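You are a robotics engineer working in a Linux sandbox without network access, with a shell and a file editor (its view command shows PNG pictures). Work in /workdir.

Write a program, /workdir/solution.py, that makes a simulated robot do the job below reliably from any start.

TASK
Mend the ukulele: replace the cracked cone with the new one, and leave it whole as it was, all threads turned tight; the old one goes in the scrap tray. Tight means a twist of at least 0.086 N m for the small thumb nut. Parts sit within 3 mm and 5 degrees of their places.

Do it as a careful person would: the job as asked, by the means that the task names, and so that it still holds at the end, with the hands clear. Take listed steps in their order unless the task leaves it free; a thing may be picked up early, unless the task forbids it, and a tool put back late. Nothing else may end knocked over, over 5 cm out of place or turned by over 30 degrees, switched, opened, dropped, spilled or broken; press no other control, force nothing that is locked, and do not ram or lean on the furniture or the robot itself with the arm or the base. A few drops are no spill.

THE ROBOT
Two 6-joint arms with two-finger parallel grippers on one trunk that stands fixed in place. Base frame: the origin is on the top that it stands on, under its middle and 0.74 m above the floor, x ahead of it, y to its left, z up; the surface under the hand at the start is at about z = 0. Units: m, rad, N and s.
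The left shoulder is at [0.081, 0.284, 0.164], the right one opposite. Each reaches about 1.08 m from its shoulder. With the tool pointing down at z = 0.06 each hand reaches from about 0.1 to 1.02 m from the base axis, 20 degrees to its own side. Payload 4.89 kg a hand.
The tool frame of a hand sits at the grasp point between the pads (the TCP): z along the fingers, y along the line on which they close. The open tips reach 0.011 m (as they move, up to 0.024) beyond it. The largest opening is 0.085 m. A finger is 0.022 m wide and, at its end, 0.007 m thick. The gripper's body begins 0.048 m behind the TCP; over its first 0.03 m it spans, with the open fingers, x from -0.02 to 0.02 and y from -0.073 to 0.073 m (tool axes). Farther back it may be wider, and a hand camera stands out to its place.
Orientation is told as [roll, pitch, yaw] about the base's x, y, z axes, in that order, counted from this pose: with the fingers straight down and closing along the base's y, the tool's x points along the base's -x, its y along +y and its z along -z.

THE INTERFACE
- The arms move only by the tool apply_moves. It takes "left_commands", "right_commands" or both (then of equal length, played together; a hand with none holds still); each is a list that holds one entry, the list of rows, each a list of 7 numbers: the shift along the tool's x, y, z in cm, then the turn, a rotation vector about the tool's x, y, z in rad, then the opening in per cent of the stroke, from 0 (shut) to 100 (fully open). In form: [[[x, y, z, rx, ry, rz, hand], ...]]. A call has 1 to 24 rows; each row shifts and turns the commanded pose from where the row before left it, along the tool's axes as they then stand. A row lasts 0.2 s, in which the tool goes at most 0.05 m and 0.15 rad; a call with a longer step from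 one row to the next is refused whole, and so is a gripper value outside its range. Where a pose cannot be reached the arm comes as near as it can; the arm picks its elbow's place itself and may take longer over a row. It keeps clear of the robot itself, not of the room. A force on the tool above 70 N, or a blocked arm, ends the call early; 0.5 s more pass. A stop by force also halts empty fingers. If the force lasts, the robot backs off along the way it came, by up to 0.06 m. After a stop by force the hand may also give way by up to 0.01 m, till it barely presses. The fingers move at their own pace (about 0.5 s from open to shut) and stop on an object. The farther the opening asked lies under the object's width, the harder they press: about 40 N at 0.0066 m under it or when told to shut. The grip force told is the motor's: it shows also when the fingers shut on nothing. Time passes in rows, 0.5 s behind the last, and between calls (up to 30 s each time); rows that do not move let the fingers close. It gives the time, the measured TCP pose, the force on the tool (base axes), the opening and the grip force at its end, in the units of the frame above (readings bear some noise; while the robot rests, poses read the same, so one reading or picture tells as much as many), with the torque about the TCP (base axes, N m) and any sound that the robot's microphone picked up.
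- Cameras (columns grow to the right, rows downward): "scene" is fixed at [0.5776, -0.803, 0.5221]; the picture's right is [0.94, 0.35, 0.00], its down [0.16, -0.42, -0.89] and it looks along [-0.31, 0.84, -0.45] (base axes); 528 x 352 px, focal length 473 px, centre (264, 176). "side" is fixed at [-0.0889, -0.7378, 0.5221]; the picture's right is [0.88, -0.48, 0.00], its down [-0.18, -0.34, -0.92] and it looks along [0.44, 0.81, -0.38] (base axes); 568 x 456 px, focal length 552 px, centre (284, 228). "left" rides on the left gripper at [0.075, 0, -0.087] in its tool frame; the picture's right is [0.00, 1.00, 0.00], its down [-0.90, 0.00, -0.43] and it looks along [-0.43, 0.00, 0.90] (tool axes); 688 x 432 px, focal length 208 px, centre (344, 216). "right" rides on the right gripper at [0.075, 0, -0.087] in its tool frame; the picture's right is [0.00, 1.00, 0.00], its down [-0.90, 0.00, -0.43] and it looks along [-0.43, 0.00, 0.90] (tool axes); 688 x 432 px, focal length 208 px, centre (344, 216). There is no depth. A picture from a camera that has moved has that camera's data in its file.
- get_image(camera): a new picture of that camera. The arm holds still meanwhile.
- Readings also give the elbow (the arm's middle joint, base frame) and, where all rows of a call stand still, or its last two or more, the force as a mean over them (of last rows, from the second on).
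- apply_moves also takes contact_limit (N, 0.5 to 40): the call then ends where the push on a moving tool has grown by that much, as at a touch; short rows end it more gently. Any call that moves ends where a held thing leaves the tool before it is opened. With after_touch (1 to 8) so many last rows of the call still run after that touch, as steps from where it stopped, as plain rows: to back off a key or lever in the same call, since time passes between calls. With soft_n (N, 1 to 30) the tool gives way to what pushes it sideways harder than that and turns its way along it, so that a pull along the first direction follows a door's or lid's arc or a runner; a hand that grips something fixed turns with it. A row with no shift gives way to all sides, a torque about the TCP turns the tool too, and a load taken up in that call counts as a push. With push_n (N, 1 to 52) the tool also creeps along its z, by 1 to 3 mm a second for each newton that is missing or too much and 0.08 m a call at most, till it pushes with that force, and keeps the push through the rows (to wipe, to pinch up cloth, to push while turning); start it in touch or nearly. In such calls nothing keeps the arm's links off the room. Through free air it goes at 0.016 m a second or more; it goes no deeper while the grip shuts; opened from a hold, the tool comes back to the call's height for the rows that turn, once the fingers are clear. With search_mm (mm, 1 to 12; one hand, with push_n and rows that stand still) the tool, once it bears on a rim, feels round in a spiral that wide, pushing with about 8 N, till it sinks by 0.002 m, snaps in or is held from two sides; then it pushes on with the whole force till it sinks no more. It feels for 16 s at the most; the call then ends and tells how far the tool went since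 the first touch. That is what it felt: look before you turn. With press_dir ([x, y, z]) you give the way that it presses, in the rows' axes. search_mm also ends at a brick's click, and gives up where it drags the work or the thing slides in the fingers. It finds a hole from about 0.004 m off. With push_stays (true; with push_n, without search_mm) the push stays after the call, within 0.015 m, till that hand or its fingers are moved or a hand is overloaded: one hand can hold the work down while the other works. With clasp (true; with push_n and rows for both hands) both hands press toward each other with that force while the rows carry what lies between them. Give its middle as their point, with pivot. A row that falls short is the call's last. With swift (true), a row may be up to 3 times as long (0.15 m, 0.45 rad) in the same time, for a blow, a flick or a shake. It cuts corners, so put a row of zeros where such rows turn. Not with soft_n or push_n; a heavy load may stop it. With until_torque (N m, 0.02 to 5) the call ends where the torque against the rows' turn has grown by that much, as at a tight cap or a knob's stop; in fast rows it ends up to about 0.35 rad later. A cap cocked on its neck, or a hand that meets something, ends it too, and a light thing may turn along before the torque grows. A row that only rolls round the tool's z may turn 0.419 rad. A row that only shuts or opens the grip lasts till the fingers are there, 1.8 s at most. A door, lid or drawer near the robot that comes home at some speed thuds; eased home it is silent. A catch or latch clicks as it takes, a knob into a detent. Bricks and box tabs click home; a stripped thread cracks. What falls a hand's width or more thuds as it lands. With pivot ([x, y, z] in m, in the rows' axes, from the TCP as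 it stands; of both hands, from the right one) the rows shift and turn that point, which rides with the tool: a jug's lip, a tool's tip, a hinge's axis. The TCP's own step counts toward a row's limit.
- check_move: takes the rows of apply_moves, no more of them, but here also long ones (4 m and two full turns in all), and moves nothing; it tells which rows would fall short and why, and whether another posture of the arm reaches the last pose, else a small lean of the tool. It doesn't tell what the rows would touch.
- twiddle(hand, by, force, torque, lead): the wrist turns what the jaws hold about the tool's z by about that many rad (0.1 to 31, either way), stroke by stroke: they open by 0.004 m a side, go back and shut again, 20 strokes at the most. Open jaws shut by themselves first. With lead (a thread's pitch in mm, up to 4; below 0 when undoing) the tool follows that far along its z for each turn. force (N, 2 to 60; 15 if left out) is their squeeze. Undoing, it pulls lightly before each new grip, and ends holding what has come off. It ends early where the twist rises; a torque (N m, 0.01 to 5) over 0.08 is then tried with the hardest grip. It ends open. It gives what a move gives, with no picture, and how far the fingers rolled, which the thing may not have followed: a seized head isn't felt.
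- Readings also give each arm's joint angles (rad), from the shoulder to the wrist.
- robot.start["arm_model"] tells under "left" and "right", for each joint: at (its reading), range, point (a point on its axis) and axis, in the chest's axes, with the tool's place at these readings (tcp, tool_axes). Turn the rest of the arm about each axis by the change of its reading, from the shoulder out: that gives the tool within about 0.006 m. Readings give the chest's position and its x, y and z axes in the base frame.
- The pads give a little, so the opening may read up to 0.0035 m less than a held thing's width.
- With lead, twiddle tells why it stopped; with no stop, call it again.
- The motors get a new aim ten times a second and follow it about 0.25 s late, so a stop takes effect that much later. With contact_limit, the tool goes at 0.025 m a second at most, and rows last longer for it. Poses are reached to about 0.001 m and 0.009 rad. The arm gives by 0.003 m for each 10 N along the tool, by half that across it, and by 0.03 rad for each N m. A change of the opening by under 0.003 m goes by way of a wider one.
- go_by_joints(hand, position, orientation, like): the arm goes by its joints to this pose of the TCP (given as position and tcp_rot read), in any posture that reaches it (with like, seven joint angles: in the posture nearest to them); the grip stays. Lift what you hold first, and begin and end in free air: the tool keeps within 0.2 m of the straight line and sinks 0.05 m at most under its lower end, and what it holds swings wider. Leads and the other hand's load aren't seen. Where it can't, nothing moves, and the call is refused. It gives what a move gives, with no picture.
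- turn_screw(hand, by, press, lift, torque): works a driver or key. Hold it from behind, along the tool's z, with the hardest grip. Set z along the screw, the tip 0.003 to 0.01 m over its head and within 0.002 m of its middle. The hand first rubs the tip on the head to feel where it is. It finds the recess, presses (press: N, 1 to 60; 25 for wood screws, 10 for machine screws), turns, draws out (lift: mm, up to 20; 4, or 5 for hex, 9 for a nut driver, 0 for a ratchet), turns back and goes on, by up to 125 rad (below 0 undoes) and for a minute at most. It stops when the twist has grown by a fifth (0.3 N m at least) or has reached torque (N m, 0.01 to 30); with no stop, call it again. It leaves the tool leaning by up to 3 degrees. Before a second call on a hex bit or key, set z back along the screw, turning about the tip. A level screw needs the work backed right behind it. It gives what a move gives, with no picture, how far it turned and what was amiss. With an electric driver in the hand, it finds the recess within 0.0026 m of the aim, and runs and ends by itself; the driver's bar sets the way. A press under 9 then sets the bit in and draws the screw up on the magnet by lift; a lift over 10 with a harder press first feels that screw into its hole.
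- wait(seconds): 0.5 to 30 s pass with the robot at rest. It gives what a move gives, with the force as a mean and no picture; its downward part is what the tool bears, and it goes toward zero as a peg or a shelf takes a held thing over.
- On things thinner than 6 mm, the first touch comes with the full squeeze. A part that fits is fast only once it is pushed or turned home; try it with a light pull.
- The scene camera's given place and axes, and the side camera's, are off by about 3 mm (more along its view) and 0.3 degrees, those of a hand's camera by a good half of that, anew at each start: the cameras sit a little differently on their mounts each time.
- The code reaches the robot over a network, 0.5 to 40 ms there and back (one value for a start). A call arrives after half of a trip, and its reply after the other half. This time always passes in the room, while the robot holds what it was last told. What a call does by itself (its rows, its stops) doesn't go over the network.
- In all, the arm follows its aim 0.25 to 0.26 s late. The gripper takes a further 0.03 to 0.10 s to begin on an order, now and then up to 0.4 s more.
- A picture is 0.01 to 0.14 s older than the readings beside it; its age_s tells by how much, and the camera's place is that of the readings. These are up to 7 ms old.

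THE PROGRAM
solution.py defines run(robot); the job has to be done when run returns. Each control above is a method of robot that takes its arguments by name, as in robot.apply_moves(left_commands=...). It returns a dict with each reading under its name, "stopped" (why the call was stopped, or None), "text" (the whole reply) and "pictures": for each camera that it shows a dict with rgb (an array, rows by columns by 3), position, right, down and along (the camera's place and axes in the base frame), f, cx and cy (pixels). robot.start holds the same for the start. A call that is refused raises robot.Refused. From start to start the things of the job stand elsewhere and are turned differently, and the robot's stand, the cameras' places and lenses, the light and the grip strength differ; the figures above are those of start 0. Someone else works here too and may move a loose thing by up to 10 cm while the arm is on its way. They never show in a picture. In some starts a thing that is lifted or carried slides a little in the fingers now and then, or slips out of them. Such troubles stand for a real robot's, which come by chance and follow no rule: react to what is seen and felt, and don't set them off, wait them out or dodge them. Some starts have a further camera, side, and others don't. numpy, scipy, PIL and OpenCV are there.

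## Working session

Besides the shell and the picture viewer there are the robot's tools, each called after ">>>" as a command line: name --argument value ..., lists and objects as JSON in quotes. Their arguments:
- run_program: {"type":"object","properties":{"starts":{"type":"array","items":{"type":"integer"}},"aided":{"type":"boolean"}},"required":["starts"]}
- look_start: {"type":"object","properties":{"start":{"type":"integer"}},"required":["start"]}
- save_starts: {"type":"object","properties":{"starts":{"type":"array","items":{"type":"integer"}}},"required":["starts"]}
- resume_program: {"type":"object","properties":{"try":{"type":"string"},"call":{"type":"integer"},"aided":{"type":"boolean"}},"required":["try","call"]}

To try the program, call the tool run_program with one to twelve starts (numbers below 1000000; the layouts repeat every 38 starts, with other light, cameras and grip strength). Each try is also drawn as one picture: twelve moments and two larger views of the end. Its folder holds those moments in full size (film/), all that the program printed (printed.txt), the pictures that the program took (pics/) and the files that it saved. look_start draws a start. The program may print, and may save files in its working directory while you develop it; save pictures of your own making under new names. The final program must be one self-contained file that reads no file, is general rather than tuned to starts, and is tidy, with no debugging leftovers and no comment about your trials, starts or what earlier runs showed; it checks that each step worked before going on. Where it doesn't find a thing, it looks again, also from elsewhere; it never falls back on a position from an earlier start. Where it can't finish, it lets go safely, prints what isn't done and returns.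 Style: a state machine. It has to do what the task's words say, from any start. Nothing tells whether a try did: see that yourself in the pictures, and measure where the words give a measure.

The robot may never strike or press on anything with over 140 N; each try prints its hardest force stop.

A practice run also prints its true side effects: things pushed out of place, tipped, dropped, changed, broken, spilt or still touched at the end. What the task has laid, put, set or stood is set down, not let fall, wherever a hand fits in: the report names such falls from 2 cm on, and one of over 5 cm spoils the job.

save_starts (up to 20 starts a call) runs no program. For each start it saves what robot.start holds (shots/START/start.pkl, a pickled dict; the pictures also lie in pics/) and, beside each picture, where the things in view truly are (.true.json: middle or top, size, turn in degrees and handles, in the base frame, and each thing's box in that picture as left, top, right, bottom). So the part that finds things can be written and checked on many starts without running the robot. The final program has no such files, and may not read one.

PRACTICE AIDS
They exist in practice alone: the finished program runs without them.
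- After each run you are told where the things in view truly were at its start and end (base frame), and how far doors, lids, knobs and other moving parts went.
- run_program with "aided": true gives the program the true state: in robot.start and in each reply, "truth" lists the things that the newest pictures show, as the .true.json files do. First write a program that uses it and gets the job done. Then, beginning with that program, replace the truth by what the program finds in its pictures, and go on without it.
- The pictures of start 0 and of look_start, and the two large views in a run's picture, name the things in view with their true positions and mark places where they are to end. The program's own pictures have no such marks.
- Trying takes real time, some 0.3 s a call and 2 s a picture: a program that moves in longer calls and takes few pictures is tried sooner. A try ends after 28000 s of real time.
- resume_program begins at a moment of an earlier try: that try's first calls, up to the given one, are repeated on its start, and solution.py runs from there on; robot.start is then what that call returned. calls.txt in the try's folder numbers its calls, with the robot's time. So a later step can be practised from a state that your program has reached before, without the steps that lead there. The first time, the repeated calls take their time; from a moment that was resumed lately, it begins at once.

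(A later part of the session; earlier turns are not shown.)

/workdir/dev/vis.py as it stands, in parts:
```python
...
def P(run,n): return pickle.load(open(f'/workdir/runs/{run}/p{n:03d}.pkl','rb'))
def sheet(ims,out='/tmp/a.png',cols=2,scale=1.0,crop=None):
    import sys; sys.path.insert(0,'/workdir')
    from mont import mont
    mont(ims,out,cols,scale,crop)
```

```bash
cd /workdir; ls; ls runs; cat dev/base.py; cat dev/e6.py
```

```text
dev
mont.py
pics
runs
shots
solution.py
start0
003_start0
004_start0
005_start22
005_start24
005_start26
005_start3
006_start0
006_start1
006_start14
007_start0
008_start13
008_start19
008_start22
008_start24
008_start25
008_start26
008_start27
008_start29
008_start3
008_start37
import math, pickle, time
import numpy as np, cv2
from scipy.spatial.transform import Rotation as Rot
R0=np.diag([-1.,1.,-1.])
PI=math.pi
LOG=[];PICS=[]
def log(*a):
    with open('log.txt','a') as f: print(*a,file=f)
def rot(yaw=0.,pitch=0.,roll=0.):
    return Rot.from_euler('xyz',[roll,pitch,yaw]).as_matrix()@R0
def wrap(a): return (a+PI)%(2*PI)-PI
class Arm:
    def __init__(s,robot,side):
        s.r=robot;s.side=side;s.sync(robot.start)
        s.open=0. if s.gf>15 else min(100.,s.gap/0.085*100)
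    def sync(s,rep):
        s.last=rep
        s.p=np.array(rep[s.side+'_position'],float)
        e=rep[s.side+'_tcp_rot'];s.R=rot(e[2],e[1],e[0])
        s.F=np.array(rep.get(s.side+'_mean force',rep[s.side+'_wrist_force']));s.T=np.array(rep[s.side+'_wrist_torque'])
        s.gap=rep[s.side+'_finger_gap'];s.gf=rep[s.side+'_grip_force'];s.q=rep[s.side+'_joint angles']
        y=(s.q[6]-s.q[0])*(1 if s.side=='left' else -1)
        s.e=np.array([y+wrap(e[2]-y),e[1],e[0]])
        return rep
    def show(s,tag=''):
        ex={k:v for k,v in s.last.items() if k not in('stopped','text','clock','truth','pictures') and not k.startswith(('left_','right','chest','stopped','left joints'))}
        log(f"[{s.last['clock']:.1f}] {tag} {s.side[0]} p={(s.p*1000).round(1).tolist()} e={s.e.round(3).tolist()} F={s.F.round(1).tolist()} T={s.T.tolist()} gap={s.gap} gf={s.gf} {(s.last['stopped'] or '')[:150].replace('the force on the tool changed by as much as was asked','TOUCH').split('; the commanded')[0]} {ex or ''}")
    def rows(s,p,e,step=0.04):
        d=np.asarray(p)-s.p;de=np.asarray(e)-s.e
        n=max(1,math.ceil(np.linalg.norm(d)/step),math.ceil(np.linalg.norm(de)/0.14))
        out=[];Rc=s.R
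        for i in range(1,n+1):
            Rn=rot(*(s.e+de*i/n))
            out.append([*(Rc.T@d/n*100),*Rot.from_matrix(Rc.T@Rn).as_rotvec(),s.open]);Rc=Rn
        return out
    def play(s,rows,**k):
        rows=[[float(x) for x in r] for r in rows]
        for i in range(0,len(rows),24):
            rep=s.sync(s.r.apply_moves(**{s.side+'_commands':[rows[i:i+24]]},**k))
            if rep['stopped']: break
        return rep
    def go(s,p,yaw=None,pitch=0.,step=0.04,opening=None,**k):
        if opening is not None: s.open=opening
        return s.play(s.rows(p,[s.e[0] if yaw is None else yaw,pitch,0.],step),**k)
    def settle(s,p,yaw,tol=0.0004,ytol=0.01,n=8):
        p=np.array(p,float);e=np.array([yaw,0,0])
        for i in range(n):
            d=p-s.p
            if np.hypot(*d[:2])<tol and abs(d[2])<0.001 and abs(e-s.e)[0]<ytol: break
            g=1. if np.linalg.norm(d)>0.002 else 0.7
            s.play(s.rows(s.p+g*d,s.e+(e-s.e)*g,0.02))
        return i
    def grip(s,opening,n=1):
        s.open=opening
        return s.play([[0,0,0,0,0,0,opening]]*n)
    def down(s,dist,limit=3.,step=0.001):
        return s.play(s.rows(s.p-[0,0,dist],s.e,step),contact_limit=limit)
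    def pic(s,tag=''):
        rep=s.r.get_image(camera=s.side);p=dict(rep['pictures'][s.side]);s.truth=rep.get('truth')
        p.update(tcp=s.p.copy(),R=s.R.copy(),tag=tag,side=s.side,truth=s.truth,gap=s.gap)
        PICS.append(p);pickle.dump(p,open(f'p{len(PICS):03d}.pkl','wb'));log('pic',len(PICS),tag)
        return p
    def th(s,name,near=None):
        c=[t for t in (s.truth or []) if t['name']==name and 'centre' in t]
        if not c: return None
        near=s.p if near is None else near
        t=min(c,key=lambda t:np.linalg.norm(np.array(t['centre'][:2])-near[:2]))
        log('   truth',name,t['centre'],t['yaw'],t['tilt'],t['foot_top_z']);return t
def truth(rep,name):
    return [t for t in rep['truth'] if t['name']==name and 'centre' in t]
def reach(gap): return float(np.interp(gap,[0,.017,.025,.039,.051,.0853],[.0243,.0243,.0239,.0227,.0208,.0108]))
def polar(A,az,r,z):
    b=np.array([0.06,0.42 if A.side=='left' else -0.42]);return np.array([b[0]+r*math.cos(az),b[1]+r*math.sin(az),z])
def run(robot):
    L=Arm(robot,'left');Rr=Arm(robot,'right')
    c=np.array(truth(robot.start,'cover plate')[0]['centre']);c[2]=0
    V=lambda x,y,z: c+np.array([x,y,z])/1000
    def chk(A,p,R):
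        d=A.R.T@(np.array(p)-A.p)*100;rv=Rot.from_matrix(A.R.T@R).as_rotvec()
        r=robot.check_move(**{A.side+'_commands':[[[*map(float,d),*map(float,rv),0.]]]});log('chk',np.round(p,3),r['text'][:200])
    def cal(A):
        for x,y,z,yaw,pit in ((20,0,170,0,.5),(10,0,135,0,0),(0,-10,135,-PI/2,0),(0,10,135,PI/2,0),(0,40,180,PI/2,.35)):
            A.go(V(x,y,z),yaw,pit);A.grip(100);A.pic('cal')
        A.go(V(0,0,250),0)
    Rr.go([*Rr.p[:2],.42]);L.go([*L.p[:2],.42])
    Rr.go(polar(Rr,-.2,.36,.6),0);Rr.go(polar(Rr,-.85,.28,.66),-1.3);Rr.show('park')
    L.go([.38,0.02,.33],0,.44);L.pic('over');L.th('new cone');L.th('scrap tray')
    cal(L)
    L.go([.5,0.3,.36],0,.44);L.pic('over2');L.th('new cone');L.th('scrap tray')
    L.go([.36,0.3,.36],0,.44);L.pic('over3');L.th('new cone');L.th('scrap tray')
    L.go(polar(L,-.7,.34,.62),-.3);L.go(polar(L,-1.2,.29,.66),-.8);L.go(polar(L,-1.7,.28,.66),-1.2);L.show('park')
    Rr.go(polar(Rr,0,.36,.6),0);Rr.go([.33,-.15,.35],0);cal(Rr)
    cone=np.array(truth(robot.start,'new cone')[0]['centre'])
    for rep in range(2):
        Rr.go([c[0]-.03,cone[1]-.02,.2],PI/2,opening=70);Rr.show('via');Rr.pic('via');t=Rr.th('new cone');cone=np.array(t['centre']) if t else cone
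        chk(Rr,[cone[0],cone[1],.045],rot(PI/2))
        Rr.go([cone[0],cone[1],.13]);Rr.show('above');Rr.pic('above');cone=np.array(Rr.th('new cone')['centre'])
        Rr.go([cone[0],cone[1],.075]);Rr.pic('near');cone=np.array(Rr.th('new cone')['centre'])
        p=[cone[0],cone[1],.021+reach(.04)];Rr.settle(p,PI/2);Rr.show('at')
        if np.linalg.norm(Rr.p-p)>.004: return
        Rr.grip(0,2);Rr.show('grip');Rr.pic('held');Rr.th('new cone')
        for q in ([*cone[:2],.15],[c[0]-.03,cone[1]-.02,.15],V(0,0,155),[c[0]-.03,cone[1]-.02,.15],[*cone[:2],.15],[*cone[:2],.055]):
            Rr.go(q,step=.025);Rr.show('carry')
            if Rr.last['stopped']: log(Rr.last['text'][-600:])
            if Rr.last['stopped'] or Rr.gap<.03 or q[2]==.155: Rr.pic('carry')
            Rr.truth=Rr.last['truth'];Rr.th('new cone')
            if Rr.gap<.03: return
        Rr.down(.02);Rr.show('set');Rr.grip(70);Rr.go([*cone[:2],.15])
```

```bash
cd /workdir; cat runs/008_start3/log.txt | cut -c1-420; echo ------; cat runs/008_start25/log.txt | cut -c1-420; ls runs/008_start3
```

```text
[7.3] park r p=[243.8, -631.2, 660.1] e=[-1.298, 0.002, -0.003] F=[1.1, -0.2, -0.3] T=[0.0, 0.04, 0.02] gap=0.0852 gf=0.1  
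pic 1 over
   truth new cone [0.079, 0.27, 0.014] 78.0 0 [0.0, 0.027]
   truth scrap tray [0.524, 0.207, 0.018] -96.0 0 [0.0, 0.035]
pic 2 cal
pic 3 cal
pic 4 cal
pic 5 cal
pic 6 cal
pic 7 over2
   truth new cone [0.079, 0.27, 0.014] 78.0 0 [0.0, 0.027]
   truth scrap tray [0.524, 0.207, 0.018] -96.0 0 [0.0, 0.035]
pic 8 over3
   truth new cone [0.079, 0.27, 0.014] 78.0 0 [0.0, 0.027]
   truth scrap tray [0.524, 0.207, 0.018] -96.0 0 [0.0, 0.035]
[37.4] park l p=[24.3, 142.6, 659.2] e=[-1.204, 0.002, -0.002] F=[0.1, -0.8, 0.3] T=[-0.02, 0.0, 0.01] gap=0.0852 gf=0.0  
pic 9 cal
pic 10 cal
pic 11 cal
pic 12 cal
pic 13 cal
[64.2] via r p=[275.0, 251.2, 199.7] e=[1.578, -0.002, -0.002] F=[-0.4, 0.9, -0.7] T=[0.02, 0.02, 0.02] gap=0.0599 gf=0.2  
pic 14 via
   truth new cone [0.079, 0.27, 0.014] 78.0 0 [0.0, 0.027]
chk [0.079 0.27  0.045] every row is in reach
[66.0] above r p=[79.1, 269.6, 131.2] e=[1.572, -0.003, 0.002] F=[-1.2, -0.3, 0.1] T=[0.01, -0.01, 0.01] gap=0.0599 gf=0.1  
pic 15 above
   truth new cone [0.079, 0.27, 0.014] 78.0 0 [0.0, 0.027]
pic 16 near
   truth new cone [0.079, 0.27, 0.014] 78.0 0 [0.0, 0.027]
[71.4] at r p=[79.3, 270.0, 43.7] e=[1.569, 0.002, 0.002] F=[0.5, -0.6, 0.2] T=[0.03, 0.02, 0.0] gap=0.0599 gf=0.0  
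[73.0] grip r p=[79.3, 270.3, 43.9] e=[1.569, 0.002, 0.002] F=[-0.0, -0.2, 0.4] T=[0.0, 0.0, -0.01] gap=0.039 gf=39.6  
pic 17 held
   truth new cone [0.079, 0.27, 0.014] 77.0 0 [0.0, 0.027]
[74.6] carry r p=[78.7, 270.0, 149.3] e=[1.569, 0.0, 0.0] F=[0.2, 0.9, -0.3] T=[-0.01, 0.0, 0.0] gap=0.039 gf=38.8  
   truth new cone [0.079, 0.265, 0.119] 75.0 21 [0.074, 0.164]
[76.7] carry r p=[277.2, 249.6, 150.8] e=[1.571, 0.0, 0.002] F=[-0.1, 0.6, -0.3] T=[0.03, 0.0, -0.01] gap=0.039 gf=39.6  
   truth new cone [0.277, 0.245, 0.121] 75.0 21 [0.076, 0.166]
[79.4] carry r p=[306.9, -19.8, 154.0] e=[1.569, 0.0, 0.002] F=[-0.2, 1.0, 0.4] T=[0.03, -0.01, 0.01] gap=0.039 gf=39.4  
pic 18 carry
   truth new cone [0.307, -0.023, 0.124] 75.0 15 [0.086, 0.161]
[81.0] carry r p=[296.4, 73.1, 153.1] e=[1.567, 0.004, -0.003] F=[0.1, 0.1, 0.3] T=[0.0, 0.01, 0.02] gap=0.0 gf=31.5 stopped in row 6 (right hand): the held thing left the tool 
 0.4927, 0.5813]
right_position: [0.2964, 0.0731, 0.1531]
right_tcp_rot: [-0.003, 0.004, 1.567]
right_wrist_force: [0.1, 0.1, 0.3]
right_wrist_torque: [0.0, 0.01, 0.02]
right_finger_gap: 0.0
right_grip_force: 31.5
right_joint angles: [0.878, 0.202, 0.0, 1.861, 2.061, 1.576, -0.688]
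right_elbow: [0.1112, -0.3518, 0.5825]
right joints allow a turn about the tool's z of: [3.665, -2.269]
chest position: [-0.0001, -0.0, 0.164]
chest axes: [[1.0, 0.0001, 0.0], [-0.0001, 1.0, 0.0], [0.0, 0.0, 1.0]]
stopped in row 6 (right hand): the held thing left the tool; the commanded pose is now the measured one
pic 19 carry
   truth new cone [0.298, 0.004, 0.128] 73.0 31 [0.068, 0.188]
------
[7.4] park r p=[248.8, -630.2, 663.5] e=[-1.302, 0.002, -0.007] F=[0.4, -0.5, -0.1] T=[0.01, -0.02, -0.02] gap=0.0853 gf=0.2  
pic 1 over
   truth new cone [0.24, 0.374, 0.014] -99.0 0 [0.0, 0.027]
pic 2 cal
pic 3 cal
pic 4 cal
pic 5 cal
pic 6 cal
pic 7 over2
   truth new cone [0.24, 0.374, 0.014] -99.0 0 [0.0, 0.027]
   truth scrap tray [0.486, 0.328, 0.018] -108.0 0 [0.0, 0.035]
pic 8 over3
   truth new cone [0.24, 0.374, 0.014] -99.0 0 [0.0, 0.027]
   truth scrap tray [0.486, 0.328, 0.018] -108.0 0 [0.0, 0.035]
[38.0] park l p=[25.3, 143.8, 660.3] e=[-1.202, -0.001, -0.004] F=[0.1, 0.8, 0.5] T=[0.02, 0.02, 0.0] gap=0.0853 gf=0.1  
pic 9 cal
pic 10 cal
pic 11 cal
pic 12 cal
pic 13 cal
[65.6] via r p=[327.3, 354.4, 199.9] e=[1.574, 0.007, -0.002] F=[-0.1, 1.1, 0.2] T=[-0.04, 0.04, -0.01] gap=0.06 gf=0.1  
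pic 14 via
   truth new cone [0.24, 0.374, 0.014] -99.0 0 [0.0, 0.027]
chk [0.24  0.374 0.045] every row is in reach
[66.9] above r p=[238.8, 374.2, 128.9] e=[1.573, -0.004, 0.0] F=[0.6, -1.0, -0.9] T=[-0.04, 0.0, 0.0] gap=0.06 gf=0.0  
pic 15 above
   truth new cone [0.24, 0.374, 0.014] -99.0 0 [0.0, 0.027]
pic 16 near
   truth new cone [0.24, 0.374, 0.014] -99.0 0 [0.0, 0.027]
[69.7] at r p=[240.3, 373.8, 44.5] e=[1.572, 0.004, 0.002] F=[-0.1, 0.6, 0.3] T=[0.0, 0.02, -0.02] gap=0.06 gf=0.0  
[71.0] grip r p=[239.8, 374.1, 44.4] e=[1.571, -0.005, -0.007] F=[-0.1, -0.1, 0.3] T=[0.0, -0.01, -0.01] gap=0.0394 gf=38.9  
pic 17 held
   truth new cone [0.24, 0.374, 0.014] -98.0 0 [0.0, 0.027]
[72.6] carry r p=[240.6, 374.7, 149.7] e=[1.571, 0.002, 0.002] F=[-1.3, 0.1, -0.2] T=[0.01, -0.01, 0.02] gap=0.0394 gf=38.8  
   truth new cone [0.24, 0.374, 0.119] -98.0 1 [0.104, 0.133]
[74.0] carry r p=[327.2, 353.2, 149.2] e=[1.572, 0.002, 0.002] F=[0.0, -0.4, -1.1] T=[0.02, 0.01, 0.01] gap=0.0394 gf=38.6  
   truth new cone [0.327, 0.353, 0.118] -98.0 1 [0.104, 0.133]
[77.1] carry r p=[355.6, 29.6, 155.1] e=[1.571, 0.002, 0.0] F=[0.6, -0.5, 0.2] T=[-0.01, 0.0, 0.05] gap=0.0394 gf=38.9  
pic 18 carry
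   truth new cone [0.356, 0.029, 0.124] -98.0 1 [0.11, 0.139]
[80.6] carry r p=[329.3, 354.9, 150.8] e=[1.571, 0.0, 0.002] F=[0.2, 0.5, -1.2] T=[-0.02, 0.0, 0.01] gap=0.0394 gf=39.1  
   truth new cone [0.329, 0.355, 0.12] -98.0 1 [0.106, 0.135]
[81.9] carry r p=[239.4, 374.4, 150.4] e=[1.571, -0.004, 0.0] F=[-0.6, 0.7, -0.7] T=[0.04, 0.03, 0.01] gap=0.0394 gf=38.9  
   truth new cone [0.239, 0.374, 0.119] -98.0 0 [0.105, 0.134]
[83.3] carry r p=[239.1, 373.1, 55.9] e=[1.571, -0.004, 0.0] F=[0.0, 0.4, 0.2] T=[-0.01, 0.0, -0.03] gap=0.0394 gf=38.7  
   truth new cone [0.239, 0.373, 0.025] -98.0 0 [0.011, 0.039]
[86.4] set r p=[240.2, 374.1, 45.0] e=[1.571, -0.004, 0.0] F=[-0.5, -0.4, 0.4] T=[0.04, -0.02, 0.0] gap=0.0394 gf=38.8 stopped in row 13 (right hand): TOUCH 
[89.6] via r p=[327.4, 352.8, 201.4] e=[1.571, -0.003, 0.002] F=[0.1, -0.2, -0.1] T=[-0.03, 0.03, 0.0] gap=0.0592 gf=0.0  
pic 19 via
   truth new cone [0.241, 0.374, 0.014] -98.0 0 [0.0, 0.027]
chk [0.241 0.374 0.045] every row is in reach
[90.8] above r p=[239.4, 373.3, 129.5] e=[1.571, 0.0, -0.007] F=[-0.1, 0.0, 0.4] T=[-0.01, -0.04, -0.05] gap=0.0592 gf=0.1  
pic 20 above
   truth new cone [0.241, 0.374, 0.014] -98.0 0 [0.0, 0.027]
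pic 21 near
   truth new cone [0.237, 0.393, 0.014] -98.0 0 [0.0, 0.028]
[93.6] at r p=[237.1, 392.8, 43.2] e=[1.571, 0.0, -0.005] F=[-0.9, 0.0, 0.4] T=[0.02, -0.05, 0.02] gap=0.0592 gf=0.0  
[94.9] grip r p=[237.1, 392.9, 43.1] e=[1.571, 0.0, -0.005] F=[0.0, 0.1, 0.0] T=[0.02, -0.04, -0.02] gap=0.0003 gf=26.9  
pic 22 held
   truth new cone [0.226, 0.45, 0.014] -99.0 0 [0.0, 0.027]
[96.5] carry r p=[237.6, 393.0, 149.7] e=[1.562, -0.002, 0.002] F=[-0.2, 0.2, 0.6] T=[0.02, 0.0, -0.01] gap=0.0003 gf=26.2  
pic 23 carry
   truth new cone [0.226, 0.45, 0.014] -99.0 0 [0.0, 0.027]
calls.txt
film
film.png
log.txt
p001.pkl
p002.pkl
p003.pkl
p004.pkl
p005.pkl
p006.pkl
p007.pkl
p008.pkl
p009.pkl
p010.pkl
p011.pkl
p012.pkl
p013.pkl
p014.pkl
p015.pkl
p016.pkl
p017.pkl
p018.pkl
p019.pkl
pics
printed.txt
solution.py
```

```bash
cd /workdir; cat dev/vis.py; cat /tmp/cal.py; cat dev/lay.py; cat runs/008_start3/printed.txt | tail -30; cat runs/008_start3/calls.txt | tail -15
```

```text
import json, numpy as np, cv2
from PIL import Image
def load(path):
    d=json.load(open(path+'.json'));d={k:(np.array(v) if isinstance(v,list) else v) for k,v in d.items()}
    d['rgb']=np.array(Image.open(path+'.png').convert('RGB'));return d
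def proj(c,P):
    d=np.asarray(P)-c['position'];z=d@c['along']
    return np.stack([c['cx']+c['f']*(d@c['right'])/z,c['cy']+c['f']*(d@c['down'])/z],-1)
def rect(c,ctr,z,half,res,grid=0.01,off=0.5):
    hx,hy=half if hasattr(half,'__len__') else (half,half)
    xs=np.arange(-hx,hx+1e-9,res);ys=np.arange(-hy,hy+1e-9,res)
    X,Y=np.meshgrid(xs,ys,indexing='ij')
    uv=(proj(c,np.stack([X+ctr[0],Y+ctr[1],X*0+z],-1))-off).astype(np.float32)
    im=cv2.remap(c['rgb'],uv[...,0],uv[...,1],cv2.INTER_CUBIC)
    if grid:
        for i in np.arange(-int(hx/grid),int(hx/grid)+1):
            r=int(round((i*grid+hx)/res))
            cv2.putText(im,str(int(round(i*grid*1000))),(0,r+4),0,0.35,(255,0,0))
            for j in np.arange(-int(hy/grid),int(hy/grid)+1):
                q=int(round((j*grid+hy)/res));cv2.drawMarker(im,(q,r),(255,0,0) if i*j==0 else (0,255,0),cv2.MARKER_CROSS,5)
                if i==0: cv2.putText(im,str(int(round(j*grid*1000))),(q-10,10),0,0.35,(255,0,0))
    return im
def save(im,p='/tmp/a.png'): Image.fromarray(im).save(p)
import pickle
def P(run,n): return pickle.load(open(f'/workdir/runs/{run}/p{n:03d}.pkl','rb'))
def sheet(ims,out='/tmp/a.png',cols=2,scale=1.0,crop=None):
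    import sys; sys.path.insert(0,'/workdir')
    from mont import mont
    mont(ims,out,cols,scale,crop)
import sys; sys.path.insert(0,'/workdir/dev')
from vis import *
from scipy.optimize import least_squares
from scipy.spatial.transform import Rotation as Rot
q=np.array([(-58.6,-38.2),(-54.3,-27.5),(-52.5,-46),(-49.2,-35.7),(-45.8,-52.8),(-44.6,-24.3),(-43,-43),(-39,-32.4),(-38,-58.8),(-35.5,-49.5),(-34.6,-21.4),(-32.2,-39.2),(-28.5,-29),(-27.3,-54.5),(-24,-44.7),(-21,-34.8)])/1012
H=np.concatenate([q*s for s in((1,1),(1,-1),(-1,1),(-1,-1))])
def detect(c,ctr):
    res=0.0004;im=rect(c,ctr,0.075,0.08,res,0).astype(np.float32).mean(2)
    g=np.log(im+10);d=cv2.GaussianBlur(g,(0,0),8)-cv2.GaussianBlur(g,(0,0),3.5)
    ij=np.round((H+0.08)/res).astype(int);best=max(((np.minimum(d[ij[:,0]+a,ij[:,1]+b],0.3).sum(),a,b) for a in range(-12,13) for b in range(-12,13)))
    out=[]
    for k,(i,j) in enumerate(ij+best[1:]):
        w=im[i-10:i+11,j-10:j+11];Y,X=np.mgrid[-10:11,-10:11];cy=cx=0
        for it in range(4):
            r=np.hypot(Y-cy,X-cx);ring=(r>8)&(r<10.5);bg=np.median(w[ring]);fg=np.median(w[r<4])
            if bg<1.5*fg or w[ring].min()<0.6*bg: break
            m=np.clip((bg-w)/(bg-fg)*2-.5,0,1)*(r<8.5);cy=(m*Y).sum()/m.sum();cx=(m*X).sum()/m.sum()
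        else:
            out.append((k,proj(c,[ctr[0]+(i+cy)*res-.08,ctr[1]+(j+cx)*res-.08,.075]),np.sqrt(m.sum()/np.pi)*res))
    return out
def cam(c,x,base):
    if base=='cam': Rc=np.stack([c['right'],c['down'],c['along']],1);p=c['position']
    else:
        Rc=c['R']@np.array([[0,1,0],[-.9026,0,-.4305],[-.4305,0,.9026]]).T;p=c['tcp']+c['R']@[.075,0,-.087]
    R=Rc@Rot.from_rotvec(x[3:6]).as_matrix()
    return dict(c,position=p+Rc@x[:3],right=R[:,0],down=R[:,1],along=R[:,2])
if __name__=='__main__':
  for s,ctr in ((22,(.257,-.02)),(26,(.257,-.02)),(24,(.357,.03)),(3,(.307,-.02))):
    L=pickle.load(open(f'runs/005_start{s}/log.pkl','rb'))
    for side in('left','right'):
        cs=[dict(p,tcp=t,R=R) for a,t,R,p in L if a==side];ds=[detect(c,ctr) for c in cs]
        for base in('cam','tcp'):
            def f(x):
                R=Rot.from_rotvec([0,0,x[9]]).as_matrix();W=np.c_[H*x[10],np.zeros(64)]@R.T+x[6:9]+[*ctr,.075]
                return np.concatenate([(proj(cam(c,x,base),W[[k for k,_,_ in d]])-[u for _,u,_ in d]).ravel() for c,d in zip(cs,ds) if d]+[x[:3]/.02,x[3:6]/.03,[(x[8])/1e-5]])
            r=least_squares(f,np.r_[np.zeros(10),1.],x_scale=1e-3)
            print(s,side,base,[len(d) for d in ds],'rms',r.fun[:-7].std().round(3),(r.x[:10]*1000).round(2),r.x[10].round(4),np.mean([a[2] for d in ds for a in d]).round(5))
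import json,glob,os,numpy as np
def layout(s):
    th={}
    for f in glob.glob(f'/workdir/shots/{s}/pics/*.true.json'):
        for t in json.load(open(f))['things']:
            if 'centre' in t: th[t['name']]=t
    return th
STARTS=[s for s in range(38) if s!=36]
54 66.9 s get_image
55 67.8 s apply_moves
56 68.6 s apply_moves
57 69.3 s apply_moves
58 70.0 s apply_moves
59 70.7 s apply_moves
60 71.4 s apply_moves
61 73.0 s apply_moves
62 73.0 s get_image
63 74.6 s apply_moves
64 76.7 s apply_moves
65 79.4 s apply_moves
66 79.4 s get_image
67 81.0 s apply_moves
68 81.0 s get_image
```

View /workdir/runs/008_start3/film.png

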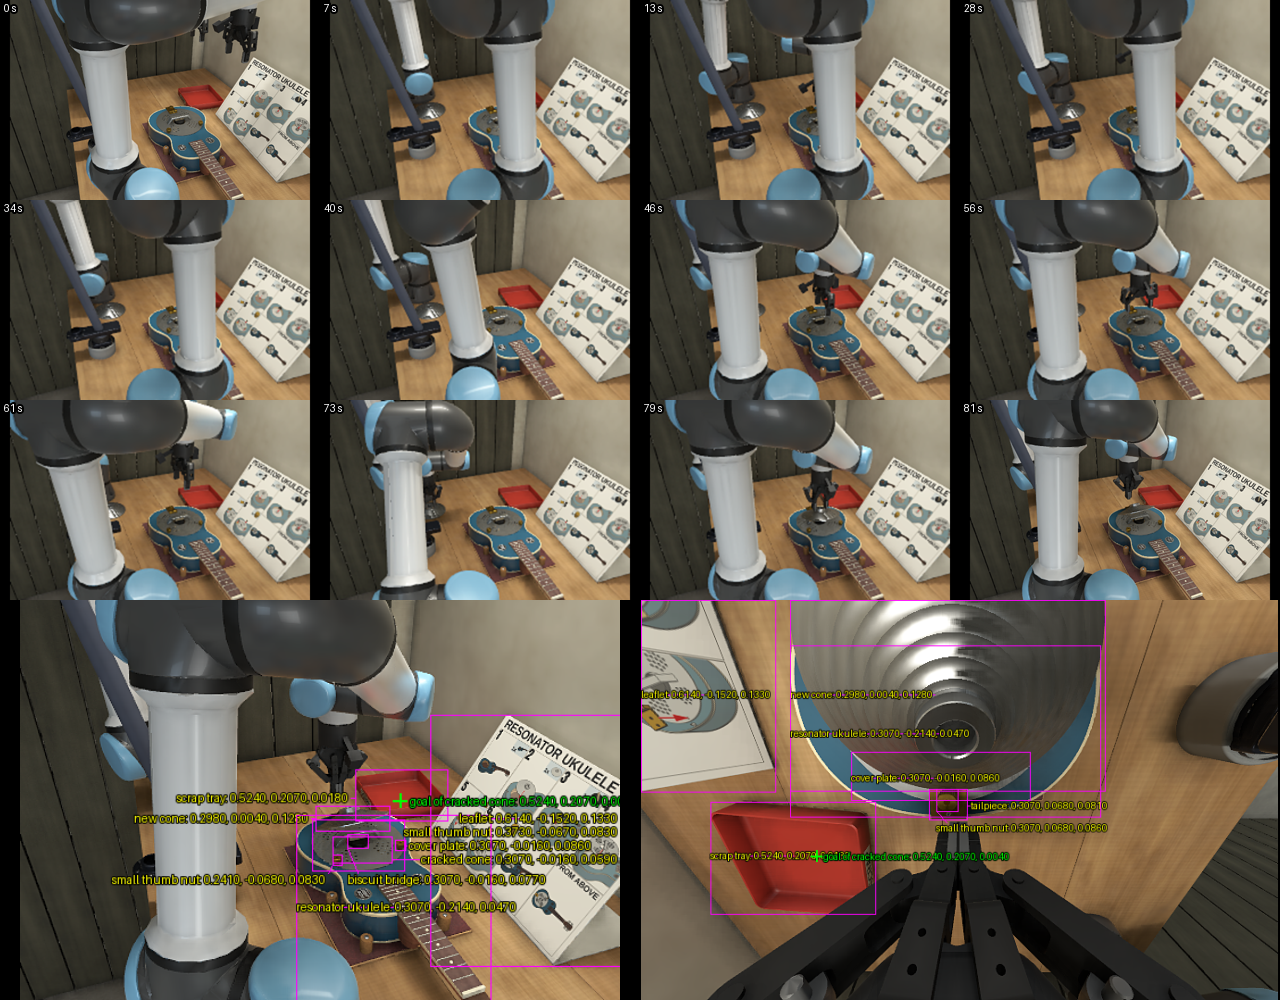

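```bash
cd /workdir; cat mont.py; python -c "
import sys; sys.path.insert(0,'dev')
from vis import *
sheet([P('008_start3',n)['rgb'] for n in (14,15,17,18)])
"; for s in 13 19 22 24 26 27 29 37; do echo == $s; grep -E "truth new cone|stopped|left the" runs/008_start$s/log.txt | cut -c1-200 | awk '{printf "%s %s %s %s t%s | ", $4,$5,$6,$7,$8} END {print ""}'; done
```

```text
import sys, numpy as np
from PIL import Image
def mont(files, out, cols=2, scale=1.0, crop=None):
    ims=[Image.open(f).convert('RGB') if isinstance(f,str) else Image.fromarray(f) for f in files]
    if crop: ims=[i.crop(crop) for i in ims]
    ims=[i.resize((int(i.width*scale),int(i.height*scale)),Image.LANCZOS) for i in ims]
    w=max(i.width for i in ims);h=max(i.height for i in ims)
    rows=(len(ims)+cols-1)//cols
    M=Image.new('RGB',(w*cols,h*rows))
    for k,i in enumerate(ims): M.paste(i,((k%cols)*w,(k//cols)*h))
    M.save(out)
if __name__=='__main__':
    out=sys.argv[1];cols=int(sys.argv[2]);scale=float(sys.argv[3]);fs=sys.argv[4:]
    crop=None
    if ',' in fs[0]: crop=tuple(int(x) for x in fs[0].split(','));fs=fs[1:]
    mont(fs,out,cols,scale,crop)
== 13
[0.084, 0.224, 0.014] -80.0 t0 | [0.084, 0.224, 0.014] -80.0 t0 | [0.084, 0.224, 0.014] -80.0 t0 | [0.084, 0.224, 0.014] -80.0 t0 | [0.084, 0.224, 0.014] -80.0 t0 | [0.084, 0.224, 0.014] -80.0 t0 | [0.084, 0.224, 0.014] -80.0 t0 | [0.087, 0.223, 0.12] -80.0 t1 | [0.276, 0.206, 0.118] -80.0 t1 | [0.309, -0.02, 0.124] -80.0 t1 | [0.272, 0.202, 0.116] -80.0 t1 | [0.084, 0.226, 0.121] -80.0 t0 | [0.085, 0.224, 0.026] -80.0 t0 | p=[85.6, 222.6, 44.2] e=[1.571, t-0.002, | [0.085, 0.222, 0.014] -80.0 t0 | [0.085, 0.222, 0.014] -80.0 t0 | [0.085, 0.222, 0.014] -80.0 t0 | [0.084, 0.223, 0.014] -79.0 t0 | [0.086, 0.223, 0.121] -79.0 t1 | [0.275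, 0.203, 0.119] -79.0 t1 | [0.308, -0.018, 0.125] -79.0 t1 | [0.279, 0.203, 0.121] -79.0 t0 | [0.083, 0.224, 0.12] -79.0 t1 | [0.085, 0.22, 0.024] -79.0 t1 | p=[85.6, 219.8, 43.4] e=[1.569, t0.005, | 
== 19
[0.036, 0.189, 0.014] -171.0 t0 | [0.036, 0.189, 0.014] -171.0 t0 | [0.036, 0.189, 0.014] -171.0 t0 | [0.036, 0.189, 0.014] -171.0 t0 | [0.036, 0.189, 0.014] -171.0 t0 | [0.036, 0.189, 0.014] -171.0 t0 | [0.036, 0.189, 0.014] -171.0 t0 | [0.036, 0.189, 0.119] -171.0 t0 | [0.228, 0.169, 0.121] -171.0 t0 | [0.256, -0.02, 0.125] -171.0 t0 | [0.227, 0.169, 0.121] -171.0 t0 | [0.037, 0.189, 0.117] -171.0 t0 | [0.035, 0.19, 0.025] -171.0 t0 | p=[35.2, 189.9, 43.9] e=[1.569, t-0.002, | [0.035, 0.19, 0.014] -170.0 t0 | [0.035, 0.19, 0.014] -170.0 t0 | [0.035, 0.19, 0.014] -170.0 t0 | [0.035, 0.19, 0.014] -170.0 t0 | [0.036, 0.19, 0.118] -170.0 t0 | [0.227, 0.17, 0.12] -170.0 t0 | [0.257, -0.019, 0.124] -170.0 t0 | [0.228, 0.171, 0.119] -170.0 t0 | [0.035, 0.188, 0.119] -170.0 t0 | [0.036, 0.191, 0.025] -170.0 t0 | p=[35.7, 191.1, 44.3] e=[1.569, t0.0, | 
== 22
[0.013, 0.184, 0.014] 98.0 t0 | [0.013, 0.184, 0.014] 98.0 t0 | [0.013, 0.184, 0.014] 98.0 t0 | [0.013, 0.184, 0.014] 98.0 t0 | [0.013, 0.184, 0.014] 98.0 t0 | [0.013, 0.184, 0.014] 98.0 t0 | [0.013, 0.184, 0.014] 98.0 t0 | [0.014, 0.185, 0.12] 98.0 t1 | [0.227, 0.163, 0.118] 98.0 t0 | [0.255, -0.021, 0.124] 98.0 t0 | [0.228, 0.165, 0.12] 98.0 t1 | [0.014, 0.184, 0.12] 98.0 t0 | [0.013, 0.184, 0.025] 98.0 t0 | p=[13.0, 184.2, 44.1] e=[1.569, t-0.002, | [0.013, 0.184, 0.014] 99.0 t0 | [0.013, 0.184, 0.014] 99.0 t0 | [0.013, 0.184, 0.014] 99.0 t0 | [0.013, 0.184, 0.014] 99.0 t0 | [0.013, 0.184, 0.121] 99.0 t0 | [0.228, 0.163, 0.12] 99.0 t0 | [0.255, -0.02, 0.124] 99.0 t0 | [0.228, 0.165, 0.119] 99.0 t0 | [0.013, 0.184, 0.12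] 99.0 t0 | [0.014, 0.183, 0.024] 99.0 t0 | p=[13.8, 182.8, 43.7] e=[1.574, t0.0, | 
== 24
[0.324, 0.274, 0.014] -71.0 t0 | [0.324, 0.274, 0.014] -71.0 t0 | [0.324, 0.274, 0.014] -71.0 t0 | [0.324, 0.274, 0.014] -71.0 t0 | [0.324, 0.274, 0.014] -71.0 t0 | [0.324, 0.274, 0.014] -71.0 t0 | [0.323, 0.274, 0.014] -71.0 t0 | [0.324, 0.274, 0.12] -71.0 t1 | [0.327, 0.254, 0.12] -71.0 t1 | [0.356, 0.029, 0.124] -71.0 t0 | [0.328, 0.253, 0.12] -71.0 t0 | [0.324, 0.273, 0.12] -71.0 t1 | [0.324, 0.275, 0.025] -71.0 t0 | p=[324.9, 274.7, 43.9] e=[1.572, t-0.005, | [0.325, 0.274, 0.014] -71.0 t0 | [0.325, 0.274, 0.014] -71.0 t0 | [0.325, 0.274, 0.014] -71.0 t0 | [0.325, 0.274, 0.014] -72.0 t0 | [0.325, 0.274, 0.12] -72.0 t1 | [0.327, 0.256, 0.12] -72.0 t0 | [0.356, 0.03, 0.125] -72.0 t1 | [0.327, 0.256, 0.118] -72.0 t0 | [0.326, 0.275, 0.121] -72.0 t1 | [0.324, 0.274, 0.025] -72.0 t0 | p=[324.7, 273.6, 43.8] e=[1.573, t0.002, | 
== 26
[0.073, 0.244, 0.014] 167.0 t0 | [0.073, 0.244, 0.014] 167.0 t0 | [0.073, 0.244, 0.014] 167.0 t0 | [0.073, 0.244, 0.014] 167.0 t0 | [0.073, 0.244, 0.014] 167.0 t0 | [0.073, 0.244, 0.014] 167.0 t0 | [0.073, 0.244, 0.014] 167.0 t0 | [0.073, 0.243, 0.119] 167.0 t1 | [0.228, 0.223, 0.119] 167.0 t0 | [0.257, -0.021, 0.123] 167.0 t0 | [0.226, 0.223, 0.12] 167.0 t1 | [0.073, 0.244, 0.119] 167.0 t1 | [0.073, 0.244, 0.024] 167.0 t1 | p=[73.3, 245.2, 44.2] e=[1.569, t-0.004, | [0.073, 0.245, 0.014] 166.0 t0 | [0.073, 0.245, 0.014] 166.0 t0 | [0.073, 0.245, 0.014] 166.0 t0 | [0.074, 0.245, 0.014] 166.0 t0 | [0.073, 0.245, 0.12] 166.0 t0 | [0.227, 0.226, 0.119] 166.0 t1 | [0.258, -0.019, 0.124] 166.0 t1 | [0.226, 0.225, 0.121] 166.0 t0 | [0.073, 0.246, 0.12] 166.0 t1 | [0.072, 0.245, 0.024] 166.0 t1 | p=[72.5, 244.1, 43.6] e=[1.564, t-0.004, | 
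== 27
[0.091, 0.246, 0.014] 179.0 t0 | [0.091, 0.246, 0.014] 179.0 t0 | [0.091, 0.246, 0.014] 179.0 t0 | [0.091, 0.246, 0.014] 179.0 t0 | [0.091, 0.246, 0.014] 179.0 t0 | [0.091, 0.246, 0.014] 179.0 t0 | [0.091, 0.246, 0.014] 179.0 t0 | [0.091, 0.245, 0.121] 179.0 t0 | [0.228, 0.227, 0.121] 179.0 t0 | [0.257, -0.018, 0.123] 179.0 t0 | [0.227, 0.225, 0.122] 179.0 t0 | [0.091, 0.247, 0.119] 179.0 t0 | [0.09, 0.249, 0.025] 179.0 t0 | p=[91.3, 248.5, 43.1] e=[1.576, t-0.004, | [0.091, 0.249, 0.014] 179.0 t0 | [0.091, 0.249, 0.014] 179.0 t0 | [0.091, 0.249, 0.014] 179.0 t0 | [0.091, 0.249, 0.014] 179.0 t0 | [0.091, 0.245, 0.116] 179.0 t0 | [0.228, 0.231, 0.122] 179.0 t0 | [0.257, -0.021, 0.125] 179.0 t0 | [0.225, 0.227, 0.117] 179.0 t0 | [0.092, 0.25, 0.121] 179.0 t0 | [0.091, 0.247, 0.024] 179.0 t0 | p=[90.8, 248.7, 44.5] e=[1.571, t0.0, | 
== 29
[0.102, 0.247, 0.014] -31.0 t0 | [0.102, 0.247, 0.014] -31.0 t0 | [0.102, 0.247, 0.014] -31.0 t0 | [0.102, 0.247, 0.014] -31.0 t0 | [0.102, 0.247, 0.014] -31.0 t0 | [0.102, 0.247, 0.014] -31.0 t0 | [0.101, 0.247, 0.014] -31.0 t0 | [0.104, 0.247, 0.117] -31.0 t1 | [0.278, 0.225, 0.124] -31.0 t0 | [0.303, -0.019, 0.126] -31.0 t0 | [0.279, 0.228, 0.12] -31.0 t0 | [0.101, 0.248, 0.12] -31.0 t0 | [0.104, 0.245, 0.025] -31.0 t1 | p=[103.2, 245.7, 44.0] e=[1.571, t0.0, | [0.103, 0.245, 0.014] -31.0 t0 | [0.103, 0.245, 0.014] -31.0 t0 | [0.103, 0.245, 0.014] -31.0 t0 | [0.102, 0.246, 0.014] -31.0 t0 | [0.104, 0.246, 0.118] -31.0 t1 | [0.275, 0.225, 0.121] -31.0 t0 | [0.305, -0.019, 0.125] -31.0 t0 | [0.282, 0.225, 0.119] -31.0 t1 | [0.102, 0.247, 0.121] -31.0 t0 | [0.103, 0.245, 0.025] -31.0 t0 | p=[102.5, 244.8, 43.8] e=[1.571, t-0.002, | 
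== 37
[0.223, 0.313, 0.014] -23.0 t0 | [0.223, 0.313, 0.014] -23.0 t0 | [0.223, 0.313, 0.014] -23.0 t0 | [0.223, 0.313, 0.014] -23.0 t0 | [0.223, 0.313, 0.014] -23.0 t0 | [0.223, 0.313, 0.014] -23.0 t0 | [0.223, 0.312, 0.014] -23.0 t0 | [0.223, 0.311, 0.117] -23.0 t0 | [0.228, 0.293, 0.12] -23.0 t1 | [0.255, 0.028, 0.123] -23.0 t0 | [0.229, 0.293, 0.118] -23.0 t0 | [0.223, 0.312, 0.119] -23.0 t0 | [0.222, 0.312, 0.025] -23.0 t1 | p=[222.4, 313.3, 45.5] e=[1.571, t-0.002, | [0.222, 0.313, 0.014] -23.0 t0 | [0.222, 0.313, 0.014] -23.0 t0 | [0.222, 0.313, 0.014] -23.0 t0 | [0.223, 0.312, 0.014] -23.0 t0 | [0.221, 0.31, 0.119] -23.0 t0 | [0.227, 0.293, 0.12] -23.0 t1 | [0.254, 0.031, 0.124] -23.0 t0 | [0.23, 0.292, 0.119] -23.0 t0 | [0.221, 0.312, 0.119] -23.0 t0 | [0.222, 0.313, 0.027] -23.0 t1 | p=[222.2, 312.3, 43.8] e=[1.571, t-0.007, | 
```

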